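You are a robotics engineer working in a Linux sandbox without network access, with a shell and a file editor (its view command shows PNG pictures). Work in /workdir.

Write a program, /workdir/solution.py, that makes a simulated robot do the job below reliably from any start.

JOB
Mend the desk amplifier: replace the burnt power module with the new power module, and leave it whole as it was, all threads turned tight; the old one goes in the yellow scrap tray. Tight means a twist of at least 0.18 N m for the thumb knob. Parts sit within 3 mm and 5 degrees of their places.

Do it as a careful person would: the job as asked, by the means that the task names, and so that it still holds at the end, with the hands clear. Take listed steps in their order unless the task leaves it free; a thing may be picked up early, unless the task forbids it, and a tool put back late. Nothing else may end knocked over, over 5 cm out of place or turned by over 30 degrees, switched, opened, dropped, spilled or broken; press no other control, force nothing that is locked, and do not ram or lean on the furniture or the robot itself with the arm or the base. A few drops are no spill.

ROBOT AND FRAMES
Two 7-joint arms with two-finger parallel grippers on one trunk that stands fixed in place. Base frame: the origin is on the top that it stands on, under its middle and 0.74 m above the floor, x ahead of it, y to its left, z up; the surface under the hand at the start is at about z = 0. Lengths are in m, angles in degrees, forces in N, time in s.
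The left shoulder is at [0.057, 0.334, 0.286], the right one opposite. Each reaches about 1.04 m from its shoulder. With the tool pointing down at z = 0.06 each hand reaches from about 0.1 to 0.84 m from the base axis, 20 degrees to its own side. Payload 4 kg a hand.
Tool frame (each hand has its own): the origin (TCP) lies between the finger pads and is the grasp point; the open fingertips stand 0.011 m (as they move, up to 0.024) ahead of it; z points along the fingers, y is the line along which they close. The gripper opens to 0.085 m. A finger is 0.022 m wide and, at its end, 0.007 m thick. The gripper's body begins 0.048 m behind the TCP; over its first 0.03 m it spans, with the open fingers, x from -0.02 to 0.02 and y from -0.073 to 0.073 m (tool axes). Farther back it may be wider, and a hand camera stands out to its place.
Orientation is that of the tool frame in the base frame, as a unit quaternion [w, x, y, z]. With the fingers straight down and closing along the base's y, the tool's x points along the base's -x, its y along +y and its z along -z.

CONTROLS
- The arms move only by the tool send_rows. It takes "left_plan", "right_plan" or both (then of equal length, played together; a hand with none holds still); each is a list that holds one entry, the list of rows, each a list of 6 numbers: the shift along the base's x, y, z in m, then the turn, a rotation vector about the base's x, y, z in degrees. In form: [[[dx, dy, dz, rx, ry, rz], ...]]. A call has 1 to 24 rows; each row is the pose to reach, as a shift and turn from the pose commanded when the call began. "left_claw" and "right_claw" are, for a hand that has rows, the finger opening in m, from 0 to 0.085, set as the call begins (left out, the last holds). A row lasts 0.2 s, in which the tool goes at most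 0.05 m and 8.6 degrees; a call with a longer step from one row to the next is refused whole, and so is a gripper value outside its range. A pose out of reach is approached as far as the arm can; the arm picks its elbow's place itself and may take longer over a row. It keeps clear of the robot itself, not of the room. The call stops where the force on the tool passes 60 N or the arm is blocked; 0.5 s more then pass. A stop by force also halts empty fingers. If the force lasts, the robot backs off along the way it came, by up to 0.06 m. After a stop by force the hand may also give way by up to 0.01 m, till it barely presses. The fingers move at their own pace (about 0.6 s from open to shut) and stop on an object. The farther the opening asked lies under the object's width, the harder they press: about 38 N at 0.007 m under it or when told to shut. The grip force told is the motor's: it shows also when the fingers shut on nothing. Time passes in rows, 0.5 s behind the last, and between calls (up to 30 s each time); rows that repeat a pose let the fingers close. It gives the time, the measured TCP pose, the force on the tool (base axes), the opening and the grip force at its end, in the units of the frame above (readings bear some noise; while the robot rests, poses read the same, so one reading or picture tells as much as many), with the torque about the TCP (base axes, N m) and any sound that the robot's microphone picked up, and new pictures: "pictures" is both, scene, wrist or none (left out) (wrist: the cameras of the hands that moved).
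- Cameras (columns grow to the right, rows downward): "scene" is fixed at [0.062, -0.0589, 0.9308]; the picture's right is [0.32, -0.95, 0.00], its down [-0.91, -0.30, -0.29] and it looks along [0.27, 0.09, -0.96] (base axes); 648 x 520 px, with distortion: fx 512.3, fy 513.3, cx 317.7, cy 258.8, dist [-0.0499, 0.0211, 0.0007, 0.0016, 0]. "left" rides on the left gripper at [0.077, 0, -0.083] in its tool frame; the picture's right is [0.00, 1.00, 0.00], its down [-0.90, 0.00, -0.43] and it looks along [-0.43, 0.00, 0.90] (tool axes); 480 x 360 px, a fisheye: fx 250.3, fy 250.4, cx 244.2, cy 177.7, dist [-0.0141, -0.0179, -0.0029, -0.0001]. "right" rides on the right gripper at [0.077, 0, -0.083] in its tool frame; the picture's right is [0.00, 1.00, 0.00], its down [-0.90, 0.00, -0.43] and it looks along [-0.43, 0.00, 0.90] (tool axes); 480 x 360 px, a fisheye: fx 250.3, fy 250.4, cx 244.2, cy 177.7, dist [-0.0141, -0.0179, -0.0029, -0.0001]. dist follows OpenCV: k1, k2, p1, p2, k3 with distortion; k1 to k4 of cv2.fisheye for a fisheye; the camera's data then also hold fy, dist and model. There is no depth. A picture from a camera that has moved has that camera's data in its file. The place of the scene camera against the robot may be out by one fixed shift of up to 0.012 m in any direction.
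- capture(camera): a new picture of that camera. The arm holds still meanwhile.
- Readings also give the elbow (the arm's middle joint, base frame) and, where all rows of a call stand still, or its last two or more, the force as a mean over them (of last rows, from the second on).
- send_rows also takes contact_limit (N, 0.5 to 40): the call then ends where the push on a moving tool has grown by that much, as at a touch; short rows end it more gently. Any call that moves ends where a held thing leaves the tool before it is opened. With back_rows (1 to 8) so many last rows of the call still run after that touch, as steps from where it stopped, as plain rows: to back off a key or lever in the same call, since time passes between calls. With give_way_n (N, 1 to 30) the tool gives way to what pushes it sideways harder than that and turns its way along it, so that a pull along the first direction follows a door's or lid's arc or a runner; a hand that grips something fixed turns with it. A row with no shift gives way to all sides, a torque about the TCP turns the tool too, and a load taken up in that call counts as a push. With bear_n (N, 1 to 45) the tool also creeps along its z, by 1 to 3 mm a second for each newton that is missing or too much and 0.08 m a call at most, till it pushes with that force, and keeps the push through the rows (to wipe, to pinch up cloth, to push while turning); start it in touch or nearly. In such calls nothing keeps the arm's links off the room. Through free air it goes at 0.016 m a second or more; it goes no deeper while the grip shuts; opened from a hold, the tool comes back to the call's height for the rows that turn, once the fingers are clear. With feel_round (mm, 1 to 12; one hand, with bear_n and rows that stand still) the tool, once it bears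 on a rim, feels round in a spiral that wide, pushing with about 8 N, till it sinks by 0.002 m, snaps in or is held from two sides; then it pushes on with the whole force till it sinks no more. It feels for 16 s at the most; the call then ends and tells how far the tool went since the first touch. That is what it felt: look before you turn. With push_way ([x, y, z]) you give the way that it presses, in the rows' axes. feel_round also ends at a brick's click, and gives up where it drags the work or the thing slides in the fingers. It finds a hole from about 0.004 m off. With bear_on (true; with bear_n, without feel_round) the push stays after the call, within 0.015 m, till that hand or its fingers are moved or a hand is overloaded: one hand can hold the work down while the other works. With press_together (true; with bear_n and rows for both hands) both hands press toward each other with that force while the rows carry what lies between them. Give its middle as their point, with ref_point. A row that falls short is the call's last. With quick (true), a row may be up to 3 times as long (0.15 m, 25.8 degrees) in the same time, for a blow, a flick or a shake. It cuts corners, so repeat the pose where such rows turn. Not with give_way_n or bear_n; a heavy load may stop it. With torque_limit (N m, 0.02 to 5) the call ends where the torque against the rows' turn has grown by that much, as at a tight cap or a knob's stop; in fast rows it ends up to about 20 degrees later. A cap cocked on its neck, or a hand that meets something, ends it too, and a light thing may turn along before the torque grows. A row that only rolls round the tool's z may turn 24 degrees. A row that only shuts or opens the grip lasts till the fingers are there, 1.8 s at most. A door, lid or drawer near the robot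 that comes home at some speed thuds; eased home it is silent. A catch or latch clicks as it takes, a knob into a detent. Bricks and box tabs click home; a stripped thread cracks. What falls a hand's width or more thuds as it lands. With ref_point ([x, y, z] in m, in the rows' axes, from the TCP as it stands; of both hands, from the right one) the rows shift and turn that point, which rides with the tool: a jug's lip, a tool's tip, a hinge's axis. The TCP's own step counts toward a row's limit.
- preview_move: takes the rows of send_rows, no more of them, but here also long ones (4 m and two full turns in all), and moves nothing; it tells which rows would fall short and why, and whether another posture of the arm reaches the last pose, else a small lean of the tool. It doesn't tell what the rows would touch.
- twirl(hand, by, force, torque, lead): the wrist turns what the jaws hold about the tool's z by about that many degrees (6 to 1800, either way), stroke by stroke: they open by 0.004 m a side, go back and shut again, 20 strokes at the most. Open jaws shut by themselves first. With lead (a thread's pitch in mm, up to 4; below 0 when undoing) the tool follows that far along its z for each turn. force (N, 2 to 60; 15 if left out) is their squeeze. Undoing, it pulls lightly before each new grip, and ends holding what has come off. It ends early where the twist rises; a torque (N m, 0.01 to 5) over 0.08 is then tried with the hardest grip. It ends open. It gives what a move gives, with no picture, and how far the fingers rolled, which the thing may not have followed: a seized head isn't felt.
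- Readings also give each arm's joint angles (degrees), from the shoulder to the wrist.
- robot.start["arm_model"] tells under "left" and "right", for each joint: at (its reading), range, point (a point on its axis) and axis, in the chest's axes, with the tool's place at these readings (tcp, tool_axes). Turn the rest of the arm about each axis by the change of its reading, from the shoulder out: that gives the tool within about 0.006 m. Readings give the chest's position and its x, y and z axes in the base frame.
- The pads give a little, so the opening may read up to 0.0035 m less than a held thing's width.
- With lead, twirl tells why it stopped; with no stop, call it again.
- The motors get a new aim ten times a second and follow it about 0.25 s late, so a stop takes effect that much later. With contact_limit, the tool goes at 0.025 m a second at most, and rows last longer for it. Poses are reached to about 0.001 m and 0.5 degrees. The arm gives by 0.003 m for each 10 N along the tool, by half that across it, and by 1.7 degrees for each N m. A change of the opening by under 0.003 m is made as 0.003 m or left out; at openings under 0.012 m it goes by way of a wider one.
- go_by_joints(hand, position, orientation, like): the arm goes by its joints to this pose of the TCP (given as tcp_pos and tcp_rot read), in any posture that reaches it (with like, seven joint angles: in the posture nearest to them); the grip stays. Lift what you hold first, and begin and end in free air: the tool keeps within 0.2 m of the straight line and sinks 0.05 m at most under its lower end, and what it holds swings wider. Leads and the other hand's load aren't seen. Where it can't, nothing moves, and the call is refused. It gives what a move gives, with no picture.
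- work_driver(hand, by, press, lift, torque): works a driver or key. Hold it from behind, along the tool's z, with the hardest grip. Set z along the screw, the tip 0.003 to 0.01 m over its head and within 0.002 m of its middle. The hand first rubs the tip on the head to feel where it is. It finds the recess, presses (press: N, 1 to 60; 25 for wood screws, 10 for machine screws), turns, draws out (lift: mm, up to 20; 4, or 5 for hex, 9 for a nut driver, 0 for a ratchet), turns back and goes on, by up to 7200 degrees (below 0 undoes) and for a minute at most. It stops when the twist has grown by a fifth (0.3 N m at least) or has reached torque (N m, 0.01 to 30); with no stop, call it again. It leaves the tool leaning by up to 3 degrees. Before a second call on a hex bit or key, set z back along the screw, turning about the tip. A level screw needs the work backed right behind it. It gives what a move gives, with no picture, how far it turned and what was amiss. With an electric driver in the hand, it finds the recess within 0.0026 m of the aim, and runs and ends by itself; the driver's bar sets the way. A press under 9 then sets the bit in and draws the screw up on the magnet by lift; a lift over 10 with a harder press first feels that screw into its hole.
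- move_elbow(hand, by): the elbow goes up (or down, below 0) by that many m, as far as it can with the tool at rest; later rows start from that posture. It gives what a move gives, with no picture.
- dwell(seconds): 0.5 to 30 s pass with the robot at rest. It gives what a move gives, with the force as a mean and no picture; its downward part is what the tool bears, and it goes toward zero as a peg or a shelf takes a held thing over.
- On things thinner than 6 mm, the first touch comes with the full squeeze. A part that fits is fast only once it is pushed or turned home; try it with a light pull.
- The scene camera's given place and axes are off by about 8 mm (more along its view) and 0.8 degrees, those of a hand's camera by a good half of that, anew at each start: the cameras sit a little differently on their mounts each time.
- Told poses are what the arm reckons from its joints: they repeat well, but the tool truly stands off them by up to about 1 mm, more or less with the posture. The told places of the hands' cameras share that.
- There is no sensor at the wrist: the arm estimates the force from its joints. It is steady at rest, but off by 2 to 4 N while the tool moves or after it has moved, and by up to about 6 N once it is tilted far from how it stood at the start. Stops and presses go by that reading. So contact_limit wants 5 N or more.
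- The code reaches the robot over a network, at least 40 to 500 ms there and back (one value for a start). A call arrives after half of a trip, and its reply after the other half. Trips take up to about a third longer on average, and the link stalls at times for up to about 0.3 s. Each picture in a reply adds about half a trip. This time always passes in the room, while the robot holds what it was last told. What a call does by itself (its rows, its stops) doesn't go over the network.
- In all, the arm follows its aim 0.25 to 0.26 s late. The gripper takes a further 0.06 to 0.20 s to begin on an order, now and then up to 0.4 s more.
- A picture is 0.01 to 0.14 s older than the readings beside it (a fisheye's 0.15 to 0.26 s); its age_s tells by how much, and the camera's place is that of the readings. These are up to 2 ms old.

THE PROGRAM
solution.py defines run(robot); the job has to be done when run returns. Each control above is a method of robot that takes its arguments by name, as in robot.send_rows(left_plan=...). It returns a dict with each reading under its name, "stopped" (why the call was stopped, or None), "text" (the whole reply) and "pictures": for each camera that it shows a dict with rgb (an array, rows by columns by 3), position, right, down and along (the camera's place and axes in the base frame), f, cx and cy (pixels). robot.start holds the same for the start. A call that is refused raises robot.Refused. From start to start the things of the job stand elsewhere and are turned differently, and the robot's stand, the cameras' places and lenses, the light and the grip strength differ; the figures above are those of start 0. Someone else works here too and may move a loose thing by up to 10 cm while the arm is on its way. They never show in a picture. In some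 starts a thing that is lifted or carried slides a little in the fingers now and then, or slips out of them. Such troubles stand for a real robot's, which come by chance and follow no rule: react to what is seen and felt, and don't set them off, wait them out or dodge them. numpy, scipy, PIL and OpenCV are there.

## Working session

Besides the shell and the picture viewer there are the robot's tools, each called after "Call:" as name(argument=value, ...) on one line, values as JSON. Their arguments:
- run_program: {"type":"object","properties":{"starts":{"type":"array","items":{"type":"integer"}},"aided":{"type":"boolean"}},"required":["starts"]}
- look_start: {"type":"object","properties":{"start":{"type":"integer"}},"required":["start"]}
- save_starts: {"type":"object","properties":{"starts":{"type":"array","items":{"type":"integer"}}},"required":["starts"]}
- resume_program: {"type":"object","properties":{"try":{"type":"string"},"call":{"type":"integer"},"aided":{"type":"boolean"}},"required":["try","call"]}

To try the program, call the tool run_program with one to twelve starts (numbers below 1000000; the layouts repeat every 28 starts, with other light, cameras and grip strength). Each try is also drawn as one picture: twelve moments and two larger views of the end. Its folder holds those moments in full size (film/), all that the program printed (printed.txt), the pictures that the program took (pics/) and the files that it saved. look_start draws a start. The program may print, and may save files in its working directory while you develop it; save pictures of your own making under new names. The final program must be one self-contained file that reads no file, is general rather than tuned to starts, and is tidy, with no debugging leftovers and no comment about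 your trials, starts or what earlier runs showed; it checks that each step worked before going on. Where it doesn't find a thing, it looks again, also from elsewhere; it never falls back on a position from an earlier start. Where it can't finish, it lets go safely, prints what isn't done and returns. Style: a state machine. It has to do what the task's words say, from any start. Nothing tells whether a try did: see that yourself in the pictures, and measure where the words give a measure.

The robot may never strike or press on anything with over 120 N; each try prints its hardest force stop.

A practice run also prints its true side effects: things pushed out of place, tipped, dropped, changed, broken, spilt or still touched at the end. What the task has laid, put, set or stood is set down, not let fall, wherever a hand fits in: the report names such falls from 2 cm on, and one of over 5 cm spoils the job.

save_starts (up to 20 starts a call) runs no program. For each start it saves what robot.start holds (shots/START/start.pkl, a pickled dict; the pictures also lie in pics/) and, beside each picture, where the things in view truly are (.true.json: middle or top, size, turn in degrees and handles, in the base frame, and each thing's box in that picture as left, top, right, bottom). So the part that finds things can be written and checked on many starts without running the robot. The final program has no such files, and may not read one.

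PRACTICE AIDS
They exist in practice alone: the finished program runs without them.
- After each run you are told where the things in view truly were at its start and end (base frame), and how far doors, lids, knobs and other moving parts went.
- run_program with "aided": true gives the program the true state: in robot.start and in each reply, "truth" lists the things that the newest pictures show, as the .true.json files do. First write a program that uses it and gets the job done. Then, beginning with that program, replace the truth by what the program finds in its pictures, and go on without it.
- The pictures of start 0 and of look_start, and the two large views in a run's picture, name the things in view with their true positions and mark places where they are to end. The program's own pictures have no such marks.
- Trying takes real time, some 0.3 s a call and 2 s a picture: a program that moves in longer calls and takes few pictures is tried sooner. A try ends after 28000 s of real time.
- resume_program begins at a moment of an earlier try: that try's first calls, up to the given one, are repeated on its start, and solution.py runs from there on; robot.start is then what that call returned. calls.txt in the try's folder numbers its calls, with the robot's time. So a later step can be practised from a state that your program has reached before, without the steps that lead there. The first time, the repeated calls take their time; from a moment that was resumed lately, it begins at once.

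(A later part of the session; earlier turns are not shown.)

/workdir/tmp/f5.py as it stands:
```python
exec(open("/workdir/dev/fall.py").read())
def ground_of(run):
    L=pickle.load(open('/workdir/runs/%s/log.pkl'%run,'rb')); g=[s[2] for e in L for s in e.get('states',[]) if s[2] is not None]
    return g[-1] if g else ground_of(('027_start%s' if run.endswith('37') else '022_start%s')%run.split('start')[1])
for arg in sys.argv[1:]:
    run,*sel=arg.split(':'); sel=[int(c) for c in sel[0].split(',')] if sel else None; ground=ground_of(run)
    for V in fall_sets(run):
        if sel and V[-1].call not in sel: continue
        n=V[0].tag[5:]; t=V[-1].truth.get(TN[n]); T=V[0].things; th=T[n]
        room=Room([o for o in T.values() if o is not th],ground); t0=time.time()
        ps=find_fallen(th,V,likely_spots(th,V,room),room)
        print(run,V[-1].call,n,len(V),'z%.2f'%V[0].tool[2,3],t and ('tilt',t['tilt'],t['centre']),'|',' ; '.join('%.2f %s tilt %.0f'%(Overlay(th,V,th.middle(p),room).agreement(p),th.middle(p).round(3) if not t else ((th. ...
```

```bash
cd /workdir; grep -n "INJECT ('OLD" -A70 runs/042_start9/trace.txt | cut -c1-200 | head -100; ls runs/042_start9
```

```text
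27:[95 403s] INJECT ('OLD_OUT', 'travel', 0.463) (0.2601 0.1189 0.1153) y-165.4 t1.1
28->>> While trying to put the burnt module into the scrap tray: the burnt module slipped out of the fingers.
29-[95 403s]   search burnt module
30-[103 421s]   fallen burnt module 4 agree 0.70 [0.241 0.229 0.027] tilt 15 bottom 0.0057 ('err', array([2.2, 0.6, 1. ]), 'tilt', 16)
31-[103 421s]   fallen burnt module 4 agree 0.70 [0.241 0.229 0.027] tilt 15 bottom 0.0057 ('err', array([2.2, 0.6, 1. ]), 'tilt', 16)
32-[103 421s]   fallen burnt module 4 agree 0.70 [0.241 0.229 0.027] tilt 15 bottom 0.0057 ('err', array([2.2, 0.6, 1. ]), 'tilt', 16)
33-[111 470s]   fallen burnt module 4 agree 0.70 [0.239 0.228 0.026] tilt 16 bottom 0.0046 ('err', array([-0.1,  0.2,  0.2]), 'tilt', 16)
34-[111 470s]   pick burnt module right (0.2393 0.2330 0.0094) y178.3 t16.1 err(-0.2 -5.0 8.4) -1 tilt 16 grip (0.0000 -0.0040 0.0458) y90.0 t0.0 lean 16 w30 gap 0.010
35-[119 508s]   load burnt module s0.92 slid [-0.  -0.1 -0.5] [-0.1 -0.1  0.1] err(0.0 -4.2 9.4) -1 tilt 17
36-[121 515s]   set_down burnt module (0.3560 -0.0840 0.0000) y-120.0 t0.0 tilt 0 lean 0
37-[124 523s]   contact 8 z 0.0472 load z 0.0015 [0.8, -0.8, 2.5]
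38-[127 527s]   track r z0.140 burnt module s0.86 (0.3559 -0.0842 0.0000) y-120.2 t0.0 err(0.2 0.1 0.0) -1 tilt 0
39->>> While trying to put the burnt module into the scrap tray: the burnt module was shifted to where it can be gripped.
40-[127 527s]   search burnt module
41-[138 554s]   fallen burnt module 4 agree 0.47 [ 0.357 -0.085  0.018] tilt 0 bottom 0.0000 ('err', array([ 1.3, -1.4, -0.5]), 'tilt', 0)
42-[149 611s]   fallen burnt module 4 agree 0.55 [ 0.356 -0.084  0.018] tilt 0 bottom 0.0000 ('err', array([ 0.3, -0. , -0.5]), 'tilt', 0)
43-[149 611s] ===== OLD_OUT
44-[149 611s]   pick burnt module right (0.3563 -0.0840 0.0000) y-120.1 t0.0 err(-0.1 0.3 0.0) -1 tilt 0 grip (0.0000 -0.0040 0.0458) y-90.0 t0.0 lean 0 w30 gap 0.010
45-[153 647s]   track r z0.141 burnt module s0.68 (0.3559 -0.0842 0.0000) y-120.2 t0.0 err(0.2 0.0 0.0) -1 tilt 0
46-[155 649s]   track r z0.076 burnt module s0.65 (0.3561 -0.0839 0.0000) y-120.1 t0.0 err(-0.1 0.0 0.0) -1 tilt 0
47-[161 660s]   load burnt module s0.71 slid [-0.  -0.1 -0.8] [-0.1 -0.   0.2] err(0.6 -0.6 0.0) -0 tilt 0
48-[162 665s]   set_down burnt module (0.3560 -0.1200 0.0000) y120.0 t0.0 tilt 0 lean 0
49-[165 673s]   contact 8 z 0.0462 load z 0.0009 [1.5, 0.2, 1.1]
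50-[168 677s]   track r z0.140 burnt module s0.88 (0.3560 -0.1198 0.0000) y119.1 t0.0 err(0.2 -0.1 0.0) -1 tilt 0
51->>> While trying to put the burnt module into the scrap tray: the burnt module was shifted to where it can be gripped.
52-[168 677s] ===== OLD_OUT
53-[168 677s]   pick burnt module right (0.3560 -0.1198 0.0000) y119.1 t0.0 err(0.2 -0.1 0.0) -1 tilt 0 grip (0.0000 -0.0040 0.0460) y-0.0 t0.0 lean 0 w26 gap 0.036
54-[171 682s]   track r z0.141 burnt module s0.87 (0.3560 -0.1197 0.0000) y118.8 t0.0 err(0.3 -0.2 0.0) -1 tilt 0
55-[173 684s]   track r z0.075 burnt module s0.76 (0.3559 -0.1196 0.0000) y118.7 t0.0 err(0.4 -0.1 0.0) -1 tilt 0
56-[179 694s]   load burnt module s0.84 slid [ 0.   0.  -0.8] [-0.   0.8  0. ] err(0.3 0.1 1.2) -0 tilt 0
57-[182 698s]   load burnt module s0.89 slid [ 0.1  0.  -0.8] [-0.   0.8  0. ] err(0.2 0.5 0.4) -1 tilt 1
58-[182 698s]   track r z0.140 scrap tray s0.97 (0.2495 0.1984 0.0000) y89.5 t0.0 err(-0.5 -0.5 0.0) -1 tilt 0
59-[184 699s]   load burnt module s0.89 slid [ 0.1  0.  -0.8] [-0.   0.9 -0. ] err(0.9 -0.2 1.5) -1 tilt 1
60-[184 699s]   track r z0.140 scrap tray s0.95 (0.2496 0.1989 0.0000) y89.3 t0.0 err(-0.1 -0.6 0.0) -1 tilt 0
61-[186 700s]   load burnt module s0.84 slid [ 0.   0.  -0.8] [-0.1  0.9  0. ] err(-0.1 0.1 1.2) -1 tilt 1
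62-[186 700s]   track r z0.109 scrap tray s0.95 (0.2496 0.1985 0.0000) y89.4 t0.0 err(-0.4 -0.6 0.0) -1 tilt 0
63-[186 700s]   set_down burnt module (0.2496 0.1985 0.0040) y134.4 t0.0 tilt 0 lean 1
64-[189 708s]   contact 8 z 0.0504 load z 0.0050 [2.0, -1.1, 2.2]
65-[192 711s]   track r z0.140 scrap tray s0.96 (0.2490 0.1985 0.0000) y89.4 t0.0 err(-0.5 -0.0 0.0) -1 tilt 0
66-[192 711s]   confirm burnt module s0.66 off 0.7 err(0.7 1.0 0.0) -1 tilt 0
67-[192 711s] ===== NEW_IN
68-[192 711s]   pick new module right (0.0910 -0.0628 0.0000) y-165.9 t0.0 err(1.9 -0.7 0.0) -1 tilt 0 grip (-0.0000 0.0030 0.0458) y-90.0 t0.0 lean 0 w30 gap 0.010
69-[195 727s]   track r z0.140 new module s0.97 (0.0927 -0.0632 0.0000) y-165.8 t0.0 err(0.3 0.2 0.0) -1 tilt 0
70-[197 728s]   track r z0.075 new module s0.91 (0.0929 -0.0632 0.0000) y-165.8 t0.0 err(0.2 0.2 0.0) -1 tilt 0
71-[203 738s]   load new module s0.73 slid [ 0.  -0.1 -0.4] [ 0.  -0.5  0. ] err(0.1 -0.4 0.1) -1 tilt 0
72-[205 743s]   set_down new module (0.3560 -0.1200 0.0000) y120.0 t0.0 tilt 0 lean 1
73-[208 750s]   contact 8 z 0.0461 load z 0.0007 [0.0, 0.3, 2.5]
74-[211 754s]   track r z0.141 new module s0.98 (0.3557 -0.1201 0.0000) y119.4 t0.0 err(0.9 -0.2 0.0) -1 tilt 0
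75->>> While trying to plug the new module in: the new module was shifted to where it can be gripped.
76-[211 754s] ===== NEW_IN
77-[211 754s]   pick new module right (0.3557 -0.1201 0.0000) y119.4 t0.0 err(0.9 -0.2 0.0) -1 tilt 0 grip (0.0000 -0.0040 0.0460) y-0.0 t0.0 lean 0 w26 gap 0.036
78-[214 759s]   track r z0.141 new module s0.93 (0.3553 -0.1205 0.0000) y119.5 t0.0 err(0.8 0.4 0.0) -1 tilt 0
79-[216 761s]   track r z0.076 new module s0.78 (0.3549 -0.1206 0.0000) y119.7 t0.0 err(0.9 0.7 0.0) -0 tilt 0
80-[222 770s]   load new module s0.66 slid [-0.   0.  -0.9] [-0.1  0.3  0.1] err(-0.3 0.5 1.0) 0 tilt 0
81-[225 777s]   load new module s0.91 slid [ 0.2 -0.  -1. ] [-0.   0.5  0. ] err(-0.3 0.3 0.4) 0 tilt 0
82-[225 777s]   track r z0.139 amplifier s1.00 (0.2594 0.0073 0.0000) y-118.6 t0.0 err(-0.1 1.6 0.0) -1 tilt 0
83-[227 779s]   load new module s0.98 slid [ 0.2  0.1 -1.1] [-0.1  0.2  0.1] err(-0.3 0.2 1.0) -0 tilt 0
84-[227 779s]   track r z0.101 amplifier s1.00 (0.2593 0.0074 0.0000) y-118.5 t0.0 err(-0.1 1.4 0.0) -1 tilt 0
85-[230 785s]   contact 8 z 0.0538 load z 0.0094 [2.2, -1.8, 0.7]
86-   [231 789s send_rows] snap stopped in row 17 (right hand): the force on the tool changed by as much as was asked; the commanded pose now 
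87-[231 789s]   contact 18 z 0.0525 load z 0.0081 [2.0, -1.3, -2.8]
88-[234 792s]   track r z0.136 amplifier s0.97 (0.2592 0.0076 0.0000) y-118.5 t0.0 err(-0.3 1.2 0.0) -1 tilt 0
89-[234 792s]   confirm new module s0.97 off 0.4 err(-0.5 -0.1 0.0) -1 tilt 0
90-[234 792s] ===== LID_ON
91-[234 792s]   pick lid left (0.2122 -0.1692 0.0000) y-30.3 t0.0 err(1.3 -1.9 0.0) -0 tilt 0 grip (0.0000 0.0000 0.0325) y-90.0 t0.0 lean 0 w52 gap 0.028
92-[241 805s]   track l z0.152 lid s1.00 (0.2129 -0.1689 0.0000) y-30.3 t0.0 err(1.7 -1.2 0.0) -0 tilt 0
93-[243 807s]   track l z0.062 lid s0.97 (0.2126 -0.1691 0.0000) y-30.3 t0.0 err(1.6 -1.5 0.0) -0 tilt 0
94-[249 817s]   load lid s0.95 slid [-0.   0.1 -0.7] [-0.4  0.   0.1] err(0.9 -1.1 1.2) -0 tilt 0
95-[252 833s]   load lid s0.89 slid [-0.1  0.1 -0.6] [-0.4  0.1  0.1] err(-0.3 -1.4 1.4) -0 tilt 0
96-[252 833s]   track l z0.153 amplifier s1.00 (0.2592 0.0070 0.0000) y-117.8 t0.0 err(0.3 1.5 0.0) 0 tilt 0
97-[255 840s]   contact 8 z 0.0747 load z 0.0423 [-0.1, -1.2, -0.8]
calls.txt
film
film.png
log.pkl
pics
printed.txt
solution.py
trace.txt
```

```bash
cd /workdir; grep -n "pick new\|set_down\|>>>" runs/042_start2/trace.txt | cut -c1-220 | tail -34; sed -n 155,170p runs/042_start2/calls.txt | cut -c1-400
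```

```text
41:>>> While trying to plug the new module in: the new module slipped out of the fingers.
50:[158 641s]   pick new module left (0.1248 0.2816 0.0350) y7.2 t0.0 err(-0.3 -0.4 35.0) -180 tilt 180 grip (-0.0130 0.0000 0.0025) y-0.0 t60.0 lean 60 w54 gap 0.010
54:>>> While trying to plug the new module in: go_by_joints was refused: it found no way there; nothing moved.
60:[178 710s]   pick new module left (0.1251 0.2815 0.0350) y6.9 t0.0 err(0.0 -0.5 35.0) 180 tilt 180 grip (-0.0165 0.0000 0.0086) y-0.0 t60.0 lean 60 w54 gap 0.010
64:>>> While trying to plug the new module in: go_by_joints was refused: it found no way there; nothing moved.
70:[198 782s]   pick new module left (0.1249 0.2815 0.0350) y6.7 t0.0 err(-0.1 -0.5 35.0) 180 tilt 180 grip (-0.0095 0.0000 -0.0036) y-0.0 t60.0 lean 60 w54 gap 0.007
74:>>> While trying to plug the new module in: go_by_joints was refused: it found no way there; nothing moved.
80:[217 849s]   pick new module left (0.1249 0.2815 0.0350) y6.7 t0.0 err(-0.2 -0.5 35.0) 180 tilt 180 grip (-0.0155 0.0000 0.0044) y-0.0 t45.0 lean 45 w54 gap 0.010
84:>>> While trying to plug the new module in: go_by_joints was refused: it found no way there; nothing moved.
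90:[236 917s]   pick new module left (0.1248 0.2813 0.0350) y6.9 t0.0 err(-0.3 -0.7 35.0) 180 tilt 180 grip (-0.0155 0.0000 0.0044) y180.0 t45.0 lean 45 w54 gap 0.010
94:>>> While trying to plug the new module in: go_by_joints was refused: it found no way there; nothing moved.
100:[256 989s]   pick new module left (0.1247 0.2815 0.0350) y7.0 t0.0 err(-0.3 -0.5 35.0) 180 tilt 180 grip (-0.0106 0.0000 -0.0006) y180.0 t45.0 lean 45 w54 gap 0.008
104:>>> While trying to plug the new module in: go_by_joints was refused: it found no way there; nothing moved.
110:[277 1060s]   pick new module right (0.1250 0.2811 0.0350) y6.6 t0.0 err(-0.1 -0.8 35.0) 180 tilt 180 grip (-0.0155 0.0000 0.0044) y-0.0 t45.0 lean 45 w54 gap 0.006
115:>>> While trying to plug the new module in: go_by_joints was refused: it found no way there; nothing moved.
121:[296 1120s]   pick new module left (0.1247 0.2816 0.0350) y6.9 t0.0 err(-0.4 -0.4 35.0) 180 tilt 180 grip (-0.0106 0.0000 -0.0006) y-0.0 t45.0 lean 45 w54 gap 0.008
125:>>> While trying to plug the new module in: go_by_joints was refused: it found no way there; nothing moved.
131:[315 1192s]   pick new module left (0.1249 0.2813 0.0350) y7.2 t0.0 err(-0.2 -0.7 35.0) -180 tilt 180 grip (-0.0130 0.0000 0.0025) y-0.0 t60.0 lean 60 w54 gap 0.010
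135:>>> While trying to plug the new module in: go_by_joints was refused: it found no way there; nothing moved.
141:[334 1260s]   pick new module left (0.1248 0.2814 0.0350) y6.7 t0.0 err(-0.3 -0.5 35.0) 180 tilt 180 grip (-0.0165 0.0000 0.0086) y-0.0 t60.0 lean 60 w54 gap 0.010
145:>>> While trying to plug the new module in: go_by_joints was refused: it found no way there; nothing moved.
151:[354 1329s]   pick new module left (0.1249 0.2819 0.0350) y6.9 t0.0 err(-0.2 -0.1 35.0) 180 tilt 180 grip (-0.0000 -0.0120 -0.0020) y90.0 t45.0 lean 45 w42 gap 0.008
156:>>> While trying to plug the new module in: go_by_joints was refused: it found no way there; nothing moved.
162:[376 1403s]   pick new module left (0.1247 0.2818 0.0350) y6.4 t0.0 err(-0.3 -0.1 35.0) 179 tilt 180 grip (-0.0095 0.0000 -0.0036) y-0.0 t60.0 lean 60 w54 gap 0.007
166:>>> While trying to plug the new module in: go_by_joints was refused: it found no way there; nothing moved.
172:[396 1472s]   pick new module right (0.1251 0.2815 0.0350) y6.7 t0.0 err(0.0 -0.5 35.0) 180 tilt 180 grip (-0.0155 0.0000 0.0044) y180.0 t45.0 lean 45 w54 gap 0.006
177:>>> While trying to plug the new module in: go_by_joints was refused: it found no way there; nothing moved.
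183:[414 1539s]   pick new module left (0.1250 0.2813 0.0350) y6.5 t0.0 err(-0.1 -0.7 35.0) 179 tilt 180 grip (-0.0000 -0.0169 0.0030) y90.0 t45.0 lean 45 w42 gap 0.010
185:[427 1610s]   set_down new module (0.0920 -0.1440 0.0350) y60.0 t0.0 tilt 180 lean 45
187:>>> While trying to plug the new module in: the new module was let go before it stood upright.
193:[449 1688s]   pick new module left (0.1090 -0.1484 0.0350) y60.2 t0.0 err(-0.3 -0.2 35.0) -180 tilt 180 grip (-0.0000 -0.0000 -0.0069) y90.0 t0.0 lean 0 w42 gap 0.010
195:[458 1740s]   set_down new module (0.0560 -0.1440 0.0350) y180.0 t0.0 tilt 180 lean 2
197:>>> While trying to plug the new module in: the new module was let go before it stood upright.
198:>>> Not done: plug the new module in; put the lid back on; set the thumb knob on its stud; turn the thumb knob tight.
155 635.4 s go_by_joints
156 635.5 s capture
157 640.8 s go_by_joints
158 640.9 s capture
159 673.4 s go_by_joints
160 676.0 s go_by_joints
161 678.2 s go_by_joints
162 680.8 s go_by_joints
163 682.6 s go_by_joints
164 684.1 s go_by_joints
165 686.6 s go_by_joints
166 688.9 s go_by_joints
167 691.3 s go_by_joints
168 694.5 s go_by_joints
169 694.7 s capture
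170 700.0 s go_by_joints
```

```bash
cd /workdir; grep -n "INJECT ('NEW" -A30 runs/042_start12/trace.txt | cut -c1-200 | head -40; cat tmp/g1.py; cat tmp/g2.py
```

```text
83:[263 1076s] INJECT ('NEW_IN', 'travel', 0.858) (0.1440 -0.0814 0.0948) y-172.4 t0.5
84->>> While trying to plug the new module in: the new module slipped out of the fingers.
85-[263 1076s]   search new module
86-[271 1100s]   fallen new module 4 agree 0.72 [ 0.163 -0.069  0.03 ] tilt 162 bottom 0.0084 ('err', array([0.3, 0.6, 1.2]), 'tilt', 155)
87-[271 1100s]   fallen new module 4 agree 0.68 [ 0.165 -0.068  0.031] tilt 167 bottom 0.0108 ('err', array([1.5, 2.1, 2.2]), 'tilt', 155)
88-[271 1100s]   fallen new module 4 agree 0.67 [ 0.165 -0.068  0.032] tilt 170 bottom 0.0118 ('err', array([1.8, 2.4, 2.8]), 'tilt', 155)
89-[279 1150s]   fallen new module 4 agree 0.79 [ 0.163 -0.07   0.03 ] tilt 158 bottom 0.0080 ('err', array([-0.5,  0.1,  1.1]), 'tilt', 155)
90->>> While trying to plug the new module in: no hand can get at the new module.
91-[279 1150s]   search new module
92-[287 1183s]   fallen new module 4 agree 0.77 [ 0.163 -0.07   0.03 ] tilt 162 bottom 0.0083 ('err', array([ 0. , -0. ,  0.6]), 'tilt', 155)
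93-[287 1183s]   fallen new module 4 agree 0.76 [ 0.163 -0.07   0.031] tilt 160 bottom 0.0090 ('err', array([ 0.5, -0.2,  1.7]), 'tilt', 155)
94-[287 1183s]   fallen new module 4 agree 0.73 [ 0.164 -0.069  0.03 ] tilt 164 bottom 0.0093 ('err', array([1.4, 0.7, 1.4]), 'tilt', 155)
95-[295 1233s]   fallen new module 4 agree 0.76 [ 0.163 -0.07   0.029] tilt 162 bottom 0.0073 ('err', array([-0.3,  0.5, -0.1]), 'tilt', 155)
96->>> While trying to plug the new module in: no hand can get at the new module.
97-[295 1233s]   search new module
98-[303 1266s]   fallen new module 4 agree 0.76 [ 0.163 -0.069  0.029] tilt 163 bottom 0.0074 ('err', array([ 0. ,  0.8, -0.2]), 'tilt', 155)
99-[303 1266s]   fallen new module 4 agree 0.75 [ 0.164 -0.069  0.03 ] tilt 164 bottom 0.0091 ('err', array([0.9, 0.7, 1.4]), 'tilt', 155)
100-[303 1266s]   fallen new module 4 agree 0.75 [ 0.164 -0.069  0.029] tilt 163 bottom 0.0080 ('err', array([1.2, 0.5, 0.2]), 'tilt', 155)
101-[311 1316s]   fallen new module 4 agree 0.75 [ 0.163 -0.069  0.03 ] tilt 163 bottom 0.0082 ('err', array([0.5, 0.6, 0.7]), 'tilt', 155)
102->>> While trying to plug the new module in: no hand can get at the new module.
103-[311 1316s]   search new module
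104-[319 1349s]   fallen new module 4 agree 0.75 [ 0.163 -0.069  0.031] tilt 163 bottom 0.0094 ('err', array([0.4, 0.8, 1.6]), 'tilt', 155)
105-[319 1349s]   fallen new module 4 agree 0.75 [ 0.164 -0.069  0.03 ] tilt 164 bottom 0.0085 ('err', array([0.8, 0.6, 0.6]), 'tilt', 155)
106-[319 1349s]   fallen new module 4 agree 0.70 [ 0.164 -0.068  0.03 ] tilt 168 bottom 0.0094 ('err', array([1.3, 2. , 1.4]), 'tilt', 155)
107-[327 1399s]   fallen new module 4 agree 0.75 [ 0.163 -0.069  0.03 ] tilt 161 bottom 0.0085 ('err', array([0.1, 0.5, 1.2]), 'tilt', 155)
108->>> While trying to plug the new module in: no hand can get at the new module.
109-[327 1399s]   search new module
110-[335 1431s]   fallen new module 4 agree 0.75 [ 0.163 -0.069  0.03 ] tilt 163 bottom 0.0089 ('err', array([0.4, 0.5, 1.5]), 'tilt', 155)
111-[335 1431s]   fallen new module 4 agree 0.74 [ 0.164 -0.069  0.03 ] tilt 166 bottom 0.0094 ('err', array([1.1, 0.6, 1.2]), 'tilt', 155)
112-[335 1431s]   fallen new module 4 agree 0.72 [ 0.164 -0.069  0.032] tilt 166 bottom 0.0111 ('err', array([1.3, 1. , 3. ]), 'tilt', 155)
113-[343 1481s]   fallen new module 4 agree 0.77 [ 0.163 -0.07   0.029] tilt 161 bottom 0.0077 ('err', array([0.3, 0.1, 0.4]), 'tilt', 155)
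exec(open("/workdir/tmp/f5.py").read().split("for arg in")[0])
ims=[]
for arg in sys.argv[1:]:
    run,sel=arg.split(':'); sel=[int(c) for c in sel.split(',')]
    for V in fall_sets(run):
        if V[-1].call not in sel: continue
        n=V[0].tag[5:]; t=V[-1].truth.get(TN[n])
        for v in V:
            im=cv2.resize(bgr(v),None,fx=2,fy=2,interpolation=cv2.INTER_CUBIC)
            ims.append(crop(im,v,t['centre'],2,75))
        ims+=[np.zeros_like(ims[0])]*(4-len(V))
sheet(ims,4)
exec(open("/workdir/tmp/f5.py").read().split("for arg in")[0])
ims=[]
for arg in sys.argv[1:]:
    run,sel=arg.split(':'); sel=[int(c) for c in sel.split(',')]; ground=ground_of(run)
    for V in fall_sets(run):
        if V[-1].call not in sel: continue
        n=V[0].tag[5:]; t=V[-1].truth.get(TN[n]); T=V[0].things; th=T[n]
        room=Room([o for o in T.values() if o is not th],ground)
        p=Overlay(th,V,np.array(t['centre']),room).best_pose(); S=Overlay(th,V,th.middle(p),room)
        print(run,V[-1].call,'agree %.2f'%S.agreement(p),'err',((th.middle(p)-t['centre'])*1e3).round(1),'tilt %.0f'%tilt_of(p),t['tilt'],'fills',room.fills(th.middle(p)))
        q,s=fit_standing(th,V,p); print('   edges %.2f'%s,((th.middle(q)-t['centre'])*1e3).round(1),'tilt %.0f'%tilt_of(q))
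        k=th.parts.index(th.main_part)
        for v,m,o,c in list(zip(V,S.maps,overlay(S,V,p,150),S.painted(p))):
            print('    ',[ '%.2f/%d'%(m[i][c==i+1].mean() if (c==i+1).any() else 0,(c==i+1).sum()) for i in range(len(m))])
            ims+=[o,cv2.resize(np.uint8(127+127*m[k])[...,None].repeat(3,2),(150,150),interpolation=cv2.INTER_NEAREST)]
sheet(ims,8)
```

```bash
cd /workdir; grep -n "===== KNOB_ON" -A140 runs/042_start21/trace.txt | cut -c1-210 | head -150
```

```text
163:[456 1900s] ===== KNOB_ON
164-[456 1900s]   pick thumb knob left (0.2112 -0.1786 0.0000) y-120.0 t0.0 err(0.1 -0.9 0.0) 0 tilt 0 grip (0.0000 0.0000 0.0245) y-135.0 t0.0 lean 0 w27 gap 0.014
165-[460 1908s]   track l z0.119 thumb knob s1.00 (0.2112 -0.1790 0.0000) y-120.0 t0.0 err(0.4 -0.7 0.0) 0 tilt 0
166-[462 1911s]   track l z0.054 thumb knob s1.00 (0.2112 -0.1790 0.0000) y-120.0 t0.0 err(0.4 -0.8 0.0) 0 tilt 0
167-   [467 1922s send_rows]  stopped in row 6 (left hand): the held thing left the tool; the commanded pose is now the measured one
168->>> While trying to set the thumb knob on its stud: the thumb knob slipped out of the fingers.
169-[468 1924s]   search thumb knob
170-[476 1950s]   fallen thumb knob 4 agree 0.71 [ 0.192 -0.137  0.007] tilt 0 bottom 0.0000 ('err', array([-0.7, -0.5,  0. ]), 'tilt', 180)
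171-[476 1950s]   fallen thumb knob 4 agree 0.71 [ 0.192 -0.138  0.007] tilt 0 bottom 0.0000 ('err', array([-0.8, -0.6,  0. ]), 'tilt', 180)
172-[484 1993s]   fallen thumb knob 4 agree 0.67 [ 0.193 -0.137  0.007] tilt 0 bottom 0.0000 ('err', array([-0.4,  0.3,  0. ]), 'tilt', 180)
173:[484 1993s] ===== KNOB_ON
174-[484 1993s]   pick thumb knob left (0.1926 -0.1367 0.0000) y-119.9 t0.0 err(-0.1 -0.5 0.0) 0 tilt 180 grip (0.0048 -0.0000 0.0250) y180.0 t15.0 lean 15 w27 gap 0.008
175-[488 2026s]   track l z0.119 thumb knob s0.70 (0.1916 -0.1382 0.0000) y-119.9 t0.0 err(1.7 -0.6 0.0) 0 tilt 180
176-[490 2028s]   track l z0.054 thumb knob s0.62 (0.1907 -0.1391 0.0000) y-119.9 t0.0 err(2.9 -0.9 0.0) 0 tilt 180
177-[496 2040s]   load thumb knob s0.50 slid [0.  0.  1.3] [ 0.  -0.2 -0. ] err(3.4 -0.5 -1.3) 0 tilt 180
178-[497 2043s]   set_down thumb knob (0.2120 -0.1800 0.0000) y-90.0 t0.0 tilt 0 lean 15
179-[500 2053s]   contact 8 z 0.0255 load z -0.0014 [-0.8, 0.3, 1.7]
180-[503 2058s]   track l z0.122 thumb knob s0.76 (0.2122 -0.1799 0.0000) y-90.0 t0.0 err(1.9 -0.8 0.0) -0 tilt 180
181->>> While trying to set the thumb knob on its stud: the thumb knob was shifted to where it can be gripped.
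182:[504 2059s] ===== KNOB_ON
183-[504 2059s]   pick thumb knob left (0.2122 -0.1799 0.0000) y-90.0 t0.0 err(1.9 -0.8 0.0) -0 tilt 180 grip (0.0000 0.0000 0.0245) y180.0 t0.0 lean 0 w27 gap 0.014
184-[508 2066s]   track l z0.119 thumb knob s0.80 (0.2114 -0.1790 0.0000) y-90.0 t0.0 err(1.0 -1.6 0.0) -0 tilt 180
185-[510 2069s]   track l z0.054 thumb knob s0.64 (0.2117 -0.1794 0.0000) y-90.0 t0.0 err(1.4 -1.3 0.0) -0 tilt 180
186-[516 2080s]   load thumb knob s0.53 slid [-0.1  0.   1.6] [-0.   0.8  0. ] err(1.8 -0.8 -1.7) -0 tilt 180
187-[519 2085s]   load thumb knob s0.53 slid [-0.   0.   1.5] [-0.   0.7  0. ] err(2.1 -0.7 -1.3) 0 tilt 179
188-[519 2085s]   track l z0.120 lid s0.96 (0.2140 -0.0459 0.0420) y78.0 t0.0 err(-0.1 1.0 0.0) 1 tilt 0
189-[522 2091s]   contact 8 z 0.1037 load z 0.0785 [-1.5, -0.5, -0.2]
190-[523 2091s]   load thumb knob s0.56 slid [-0.   0.1  1.6] [0.  0.5 0. ] err(1.7 -1.0 -1.6) 0 tilt 179
191-[526 2095s]   load thumb knob s0.53 slid [-0.   0.   1.6] [0.  0.3 0. ] err(1.3 -0.9 -1.3) 0 tilt 180
192-[526 2095s]   track l z0.120 lid s0.95 (0.2140 -0.0457 0.0420) y78.2 t0.0 err(0.1 1.1 0.0) 1 tilt 0
193-[529 2101s]   contact 8 z 0.1038 load z 0.0785 [-1.5, -0.1, 1.7]
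194-[530 2101s]   load thumb knob s0.62 slid [-0.   0.   1.7] [-0.   0.3  0. ] err(1.3 -1.0 -1.6) 0 tilt 180
195-[533 2104s]   load thumb knob s0.47 slid [-0.   0.   1.7] [0.  0.2 0. ] err(1.6 -0.5 -1.2) 0 tilt 180
196-[533 2104s]   track l z0.120 lid s0.97 (0.2140 -0.0456 0.0420) y78.0 t0.0 err(0.2 1.1 0.0) 1 tilt 0
197-[536 2112s]   contact 8 z 0.0921 load z 0.0667 [-1.4, -0.1, 2.2]
198-[539 2116s]   track l z0.135 lid s0.98 (0.2140 -0.0457 0.0420) y78.0 t0.0 err(0.1 1.0 0.0) 1 tilt 0
199->>> While trying to set the thumb knob on its stud: the thumb knob is not where it was put.
200-[539 2116s]   search thumb knob
201-[547 2141s]   fallen thumb knob 4 agree 0.98 [ 0.214 -0.046  0.072] tilt 25 bottom 0.0620 ('err', array([ 0.3,  0.3, -2.9]), 'tilt', 180)
202-[555 2178s]   fallen thumb knob 4 agree 0.98 [ 0.214 -0.046  0.072] tilt 25 bottom 0.0619 ('err', array([ 0.4,  0.3, -3. ]), 'tilt', 180)
203-[555 2178s]   pick thumb knob left (0.2171 -0.0468 0.0656) y-22.3 t25.3 err(3.2 0.4 -2.4) -0 tilt 180 grip (0.0116 0.0000 0.0232) y-0.0 t15.0 lean 10 w27 gap 0.007
204-[563 2201s]   load thumb knob s0.39 slid [0.  0.  2.8] [-0.  -0.3  0. ] err(3.1 0.4 -4.6) -0 tilt 179
205-[565 2207s]   set_down thumb knob (0.2360 0.0840 0.0000) y60.0 t0.0 tilt 0 lean 15
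206-[568 2216s]   contact 8 z 0.0267 load z 0.0020 [-0.8, 0.2, 0.9]
207-[571 2221s]   track l z0.120 thumb knob s0.76 (0.2345 0.0835 0.0000) y59.7 t0.0 err(0.2 0.7 0.0) -0 tilt 180
208->>> While trying to set the thumb knob on its stud: the thumb knob was shifted to where it can be gripped.
209-[572 2223s]   search thumb knob
210-[584 2255s]   fallen thumb knob 4 agree 0.80 [0.235 0.083 0.007] tilt 0 bottom 0.0000 ('err', array([0.4, 0.2, 0. ]), 'tilt', 180)
211-[584 2255s]   fallen thumb knob 4 agree 0.79 [0.235 0.083 0.007] tilt 0 bottom 0.0000 ('err', array([0.4, 0.2, 0. ]), 'tilt', 180)
212-[592 2297s]   fallen thumb knob 4 agree 0.78 [0.236 0.083 0.007] tilt 0 bottom 0.0000 ('err', array([0.8, 0. , 0. ]), 'tilt', 180)
213:[592 2297s] ===== KNOB_ON
214-[592 2297s]   pick thumb knob right (0.2358 0.0830 0.0000) y59.7 t0.0 err(0.4 -0.7 0.0) -0 tilt 180 grip (0.0000 0.0000 0.0245) y-135.0 t0.0 lean 0 w27 gap 0.014
215-[595 2312s]   track r z0.120 thumb knob s0.82 (0.2354 0.0839 0.0000) y59.7 t0.0 err(1.0 0.2 0.0) -0 tilt 180
216-[597 2315s]   track r z0.055 thumb knob s0.74 (0.2350 0.0848 0.0000) y59.7 t0.0 err(1.6 0.9 0.0) -0 tilt 180
217-[603 2327s]   load thumb knob s0.59 slid [-0.  -0.   0.9] [ 0.   0.5 -0. ] err(0.9 0.7 -0.9) -0 tilt 180
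218-[606 2331s]   load thumb knob s0.56 slid [-0. -0.  1.] [ 0.   0.6 -0. ] err(1.4 0.8 -1.3) 0 tilt 179
219-[606 2331s]   track r z0.120 lid s0.95 (0.2146 -0.0471 0.0420) y77.4 t0.0 err(0.0 -0.6 0.0) 0 tilt 0
220-[609 2338s]   contact 8 z 0.1047 load z 0.0791 [1.4, -2.1, -0.6]
221-[610 2338s]   load thumb knob s0.44 slid [-0.  -0.   1.2] [-0.   0.3 -0. ] err(0.9 0.4 -1.1) 0 tilt 179
222-[613 2341s]   load thumb knob s0.59 slid [-0. -0.  1.] [-0.   0.4 -0. ] err(1.4 1.2 -1.4) 0 tilt 179
223-[613 2341s]   track r z0.120 lid s0.96 (0.2149 -0.0472 0.0420) y77.4 t0.0 err(0.0 -0.9 0.0) 0 tilt 0
224-[616 2347s]   contact 8 z 0.1044 load z 0.0788 [-1.1, -1.5, 1.4]
225-[617 2347s]   load thumb knob s0.50 slid [-0.  -0.  -2.9] [-0. -0. -0.] err(0.8 0.5 2.7) 0 tilt 179
226-[620 2350s]   load thumb knob s0.53 slid [-0.  -0.  -2.9] [-0.  -0.2 -0. ] err(1.3 0.9 2.8) 0 tilt 180
227-[620 2350s]   track r z0.117 lid s0.94 (0.2146 -0.0471 0.0420) y77.3 t0.0 err(-0.0 -0.6 0.0) 0 tilt 0
228-[623 2356s]   contact 8 z 0.1046 load z 0.0829 [-0.1, -2.5, 1.1]
229-[624 2356s]   load thumb knob s0.62 slid [ 0. -0. -3.] [-0.  -0.4 -0. ] err(1.3 0.7 3.0) 0 tilt 180
230-[627 2359s]   load thumb knob s0.59 slid [-0.  -0.   1.2] [-0.   0.3 -0. ] err(0.4 0.7 -1.4) 0 tilt 180
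231-[627 2359s]   track r z0.116 lid s0.95 (0.2146 -0.0472 0.0420) y77.4 t0.0 err(-0.1 -0.7 0.0) 0 tilt 0
232-[630 2367s]   contact 8 z 0.0926 load z 0.0668 [0.8, -3.6, -0.7]
233-[633 2371s]   track r z0.135 lid s0.97 (0.2146 -0.0470 0.0420) y77.3 t0.0 err(0.1 -0.6 0.0) 0 tilt 0
234->>> While trying to set the thumb knob on its stud: the thumb knob is not where it was put.
235-[633 2371s]   search thumb knob
236-[645 2403s]   fallen thumb knob 4 agree 0.98 [ 0.214 -0.047  0.072] tilt 29 bottom 0.0617 ('err', array([ 0.4, -0.1, -2.8]), 'tilt', 180)
237-[645 2403s]   fallen thumb knob 4 agree 0.96 [ 0.214 -0.046  0.072] tilt 22 bottom 0.0618 ('err', array([ 0.2,  1.4, -3.4]), 'tilt', 180)
238-[653 2440s]   fallen thumb knob 4 agree 0.96 [ 0.214 -0.046  0.07 ] tilt 3 bottom 0.0630 ('err', array([-0.5,  0.5, -4.5]), 'tilt', 180)
239->>> While trying to set the thumb knob on its stud: no hand can get at the thumb knob.
240-[653 2440s]   search thumb knob
241-[661 2467s]   fallen thumb knob 4 agree 0.96 [ 0.213 -0.046  0.071] tilt 12 bottom 0.0619 ('err', array([-0.6,  1.1, -4.5]), 'tilt', 180)
242-[669 2504s]   fallen thumb knob 4 agree 0.99 [ 0.214 -0.047  0.072] tilt 28 bottom 0.0614 ('err', array([ 0.4, -0.1, -3.2]), 'tilt', 180)
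243-[669 2504s]   pick thumb knob left (0.2172 -0.0488 0.0657) y-32.7 t28.2 err(3.7 0.2 -2.3) 0 tilt 180 grip (0.0070 0.0000 0.0256) y-0.0 t0.0 lean 28 w27 gap 0.007
244-[677 2530s]   load thumb knob s0.29 slid [ 0. -0.  4.] [-0.   0.1 -0. ] err(5.3 0.3 -5.6) -0 tilt 179
245-[679 2537s]   set_down thumb knob (0.2360 0.0840 0.0000) y90.0 t0.0 tilt 0 lean 0
246-[682 2546s]   contact 8 z 0.0302 load z 0.0024 [-1.2, -0.5, 1.2]
247-[685 2550s]   track l z0.123 thumb knob s0.86 (0.2349 0.0828 0.0000) y89.9 t0.0 err(-0.2 1.1 0.0) -0 tilt 180
248->>> While trying to set the thumb knob on its stud: the thumb knob was shifted to where it can be gripped.
249-[686 2552s]   search thumb knob
250-[697 2584s]   fallen thumb knob 4 agree 0.82 [0.236 0.083 0.007] tilt 0 bottom 0.0000 ('err', array([-0.2, -0.1,  0. ]), 'tilt', 180)
251-[697 2584s]   fallen thumb knob 4 agree 0.82 [0.236 0.083 0.007] tilt 0 bottom 0.0000 ('err', array([-0.2, -0.1,  0. ]), 'tilt', 180)
252-[705 2627s]   fallen thumb knob 4 agree 0.80 [0.236 0.083 0.007] tilt 0 bottom 0.0000 ('err', array([ 0.1, -0.3,  0. ]), 'tilt', 180)
253:[705 2627s] ===== KNOB_ON
254-[705 2627s]   pick thumb knob right (0.2361 0.0827 0.0000) y89.9 t0.0 err(-0.3 -0.1 0.0) -0 tilt 180 grip (0.0000 0.0000 0.0245) y-45.0 t0.0 lean 0 w27 gap 0.014
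255-[709 2642s]   track r z0.119 thumb knob s0.74 (0.2356 0.0819 0.0000) y89.9 t0.0 err(-1.1 0.4 0.0) -0 tilt 180
256-[711 2644s]   track r z0.054 thumb knob s0.60 (0.2348 0.0817 0.0000) y89.9 t0.0 err(-1.3 1.2 0.0) -0 tilt 180
257-[717 2656s]   load thumb knob s0.59 slid [-0.1 -0.   1.8] [-0.  1. -0.] err(-1.9 0.3 -1.9) -0 tilt 180
258-[721 2662s]   load thumb knob s0.59 slid [-0.1  0.   1.6] [0.  1.2 0. ] err(-1.0 0.9 -1.0) -0 tilt 179
259-[721 2662s]   track r z0.121 lid s0.99 (0.2148 -0.0472 0.0420) y77.4 t0.0 err(-0.2 0.2 0.0) 0 tilt 0
260-[724 2669s]   contact 8 z 0.1045 load z 0.0784 [-1.4, -2.5, 1.4]
261-[725 2669s]   load thumb knob s0.41 slid [0.  0.  1.6] [ 0.  -0.1  0. ] err(-1.2 0.9 -1.6) -0 tilt 179
262-[728 2672s]   load thumb knob s0.53 slid [-0.   0.   1.6] [0.  0.8 0. ] err(-1.7 0.8 -1.8) -0 tilt 180
263-[728 2672s]   track r z0.121 lid s0.99 (0.2144 -0.0470 0.0420) y77.5 t0.0 err(-0.1 0.6 0.0) 0 tilt 0
264-[731 2678s]   contact 8 z 0.1046 load z 0.0785 [0.6, -2.4, 1.2]
265-[732 2678s]   load thumb knob s0.47 slid [ 0.  -0.  -2.5] [-0.  -0.1 -0. ] err(-1.0 0.6 2.6) -0 tilt 179
266-[735 2681s]   load thumb knob s0.53 slid [-0.   0.   1.6] [0.  0.7 0. ] err(-1.6 0.3 -1.3) -0 tilt 180
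267-[735 2681s]   track r z0.117 lid s0.99 (0.2149 -0.0475 0.0420) y77.5 t0.0 err(-0.5 0.0 0.0) 0 tilt 0
268-[738 2688s]   contact 8 z 0.1048 load z 0.0787 [-0.2, -2.5, 0.1]
269-[739 2688s]   load thumb knob s0.50 slid [-0.   0.   1.5] [0.  0.7 0. ] err(-1.6 1.1 -1.2) -0 tilt 179
270-[742 2691s]   load thumb knob s0.68 slid [-0.   0.   1.6] [0.  0.7 0. ] err(-1.8 0.7 -1.8) -0 tilt 179
271-[742 2691s]   track r z0.120 lid s1.00 (0.2146 -0.0474 0.0420) y77.3 t0.0 err(-0.5 0.4 0.0) 0 tilt 0
272-[745 2697s]   contact 8 z 0.1046 load z 0.0785 [0.2, -2.7, 1.7]
273-[746 2697s]   load thumb knob s0.41 slid [0.  0.  1.6] [ 0. -0.  0.] err(-1.3 0.9 -1.5) 0 tilt 179
274-[749 2700s]   load thumb knob s0.53 slid [-0.   0.   1.7] [0.  0.6 0. ] err(-1.6 1.2 -1.4) 0 tilt 180
275-[749 2700s]   track r z0.121 lid s1.00 (0.2143 -0.0473 0.0420) y77.5 t0.0 err(-0.4 0.6 0.0) 0 tilt 0
276-[752 2708s]   contact 8 z 0.0926 load z 0.0664 [-2.7, -1.9, 1.2]
277-[755 2712s]   track r z0.135 lid s0.99 (0.2148 -0.0472 0.0420) y77.3 t0.0 err(-0.3 0.2 0.0) 0 tilt 0
278->>> While trying to set the thumb knob on its stud: the thumb knob is not where it was put.
279-[755 2712s]   search thumb knob
280-[766 2745s]   fallen thumb knob 4 agree 0.98 [ 0.215 -0.046  0.071] tilt 20 bottom 0.0615 ('err', array([-0.5,  1.5, -3.9]), 'tilt', 180)
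281-[774 2782s]   fallen thumb knob 4 agree 0.97 [ 0.214 -0.046  0.071] tilt 15 bottom 0.0618 ('err', array([-1.5,  0.6, -4.2]), 'tilt', 180)
282->>> While trying to set the thumb knob on its stud: no hand can get at the thumb knob.
283-[774 2782s]   search thumb knob
284-[782 2810s]   fallen thumb knob 4 agree 1.00 [ 0.214 -0.047  0.072] tilt 30 bottom 0.0616 ('err', array([-0.5, -0.1, -2.8]), 'tilt', 180)
285-[782 2810s]   fallen thumb knob 4 agree 0.98 [ 0.214 -0.046  0.071] tilt 10 bottom 0.0628 ('err', array([-1.3,  1. , -3.7]), 'tilt', 180)
286-[790 2846s]   fallen thumb knob 4 agree 1.00 [ 0.214 -0.045  0.076] tilt 150 bottom 0.0634 ('err', array([-0.9,  1.9,  1.4]), 'tilt', 180)
287-[790 2846s]   pick thumb knob left (0.2134 -0.0416 0.0824) y100.5 t30.3 err(5.6 0.5 14.4) -0 tilt 180 grip (0.0162 0.0000 -0.0046) y-0.0 t75.0 lean 45 w27 gap 0.010
288-[798 2895s]   load thumb knob s0.63 slid [0.1 0.1 4.2] [ 0.   0.8 -0. ] err(8.2 0.5 12.2) 0 tilt 179
289-[800 2902s]   set_down thumb knob (0.2360 -0.1850 0.0139) y90.0 t90.0 tilt 90 lean 14
290-[803 2912s]   contact 8 z 0.0306 load z 0.0105 [-1.1, -0.2, 2.1]
291->>> While trying to set the thumb knob on its stud: the thumb knob was let go before it stood upright.
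292-[805 2917s]   search thumb knob
293-[813 2941s]   fallen thumb knob 4 agree 0.81 [ 0.241 -0.211  0.007] tilt 0 bottom 0.0000 ('err', array([-0.9,  0.7,  0. ]), 'tilt', 180)
294-[821 2980s]   fallen thumb knob 4 agree 0.78 [ 0.241 -0.212  0.007] tilt 0 bottom 0.0000 ('err', array([-1.2,  0.3,  0. ]), 'tilt', 180)
295-[821 2980s]   pick thumb knob left (0.2408 -0.2117 0.0140) y-128.0 t0.0 err(0.5 -1.1 14.0) -0 tilt 180 grip (-0.0000 -0.0082 -0.0111) y90.0 t45.0 lean 45 w27 gap 0.010
296-[830 3041s]   load thumb knob s0.53 slid [0.  0.  3.9] [-0. -0. -0.] err(-0.1 2.3 11.0) -0 tilt 180
297-[832 3052s]   set_down thumb knob (0.1341 0.0995 0.0139) y30.0 t90.0 tilt 90 lean 45
298-[835 3061s]   contact 8 z 0.0247 load z 0.0141 [-1.9, -0.4, 3.3]
299->>> While trying to set the thumb knob on its stud: the thumb knob was let go before it stood upright.
300-[838 3067s]   search thumb knob
301-[849 3099s]   fallen thumb knob 4 agree 0.83 [0.13  0.097 0.014] tilt 90 bottom 0.0000 ('err', array([ 0.4,  0.1, -0.1]), 'tilt', 90)
302-[857 3139s]   fallen thumb knob 4 agree 0.82 [0.13  0.097 0.014] tilt 90 bottom 0.0000 ('err', array([ 0.4, -0.4, -0.1]), 'tilt', 90)
303-[857 3139s]   pick thumb knob right (0.1366 0.0998 0.0139) y27.4 t90.0 err(7.1 -0.5 17.9) 0 tilt 90 grip (0.0186 0.0000 0.0070) y-0.0 t90.0 lean 0 w27 gap 0.010
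304-[865 3168s]   load thumb knob s1.00 slid [ 0.  -0.  -1.6] [ 0.  -0.6 -0. ] err(6.3 -0.3 18.6) -0 tilt 90
305-   REFUSED go_by_joints it found no way there; nothing moved
306-[869 3188s]   set_down thumb knob (0.2325 0.1200 0.0045) y180.0 t30.0 tilt 30 lean 61
307-[872 3197s]   contact 8 z 0.0214 load z 0.0070 [1.9, -2.5, 3.2]
308->>> While trying to set the thumb knob on its stud: the thumb knob was let go before it stood upright.
309-[875 3203s]   search thumb knob
310-[883 3227s]   fallen thumb knob 4 agree 0.88 [0.232 0.121 0.007] tilt 0 bottom 0.0000 ('err', array([ 0.4, -0.2,  0. ]), 'tilt', 0)
311-[891 3268s]   fallen thumb knob 4 agree 0.85 [0.232 0.121 0.007] tilt 0 bottom 0.0000 ('err', array([ 0.2, -0.3,  0. ]), 'tilt', 0)
312:[891 3268s] ===== KNOB_ON
```

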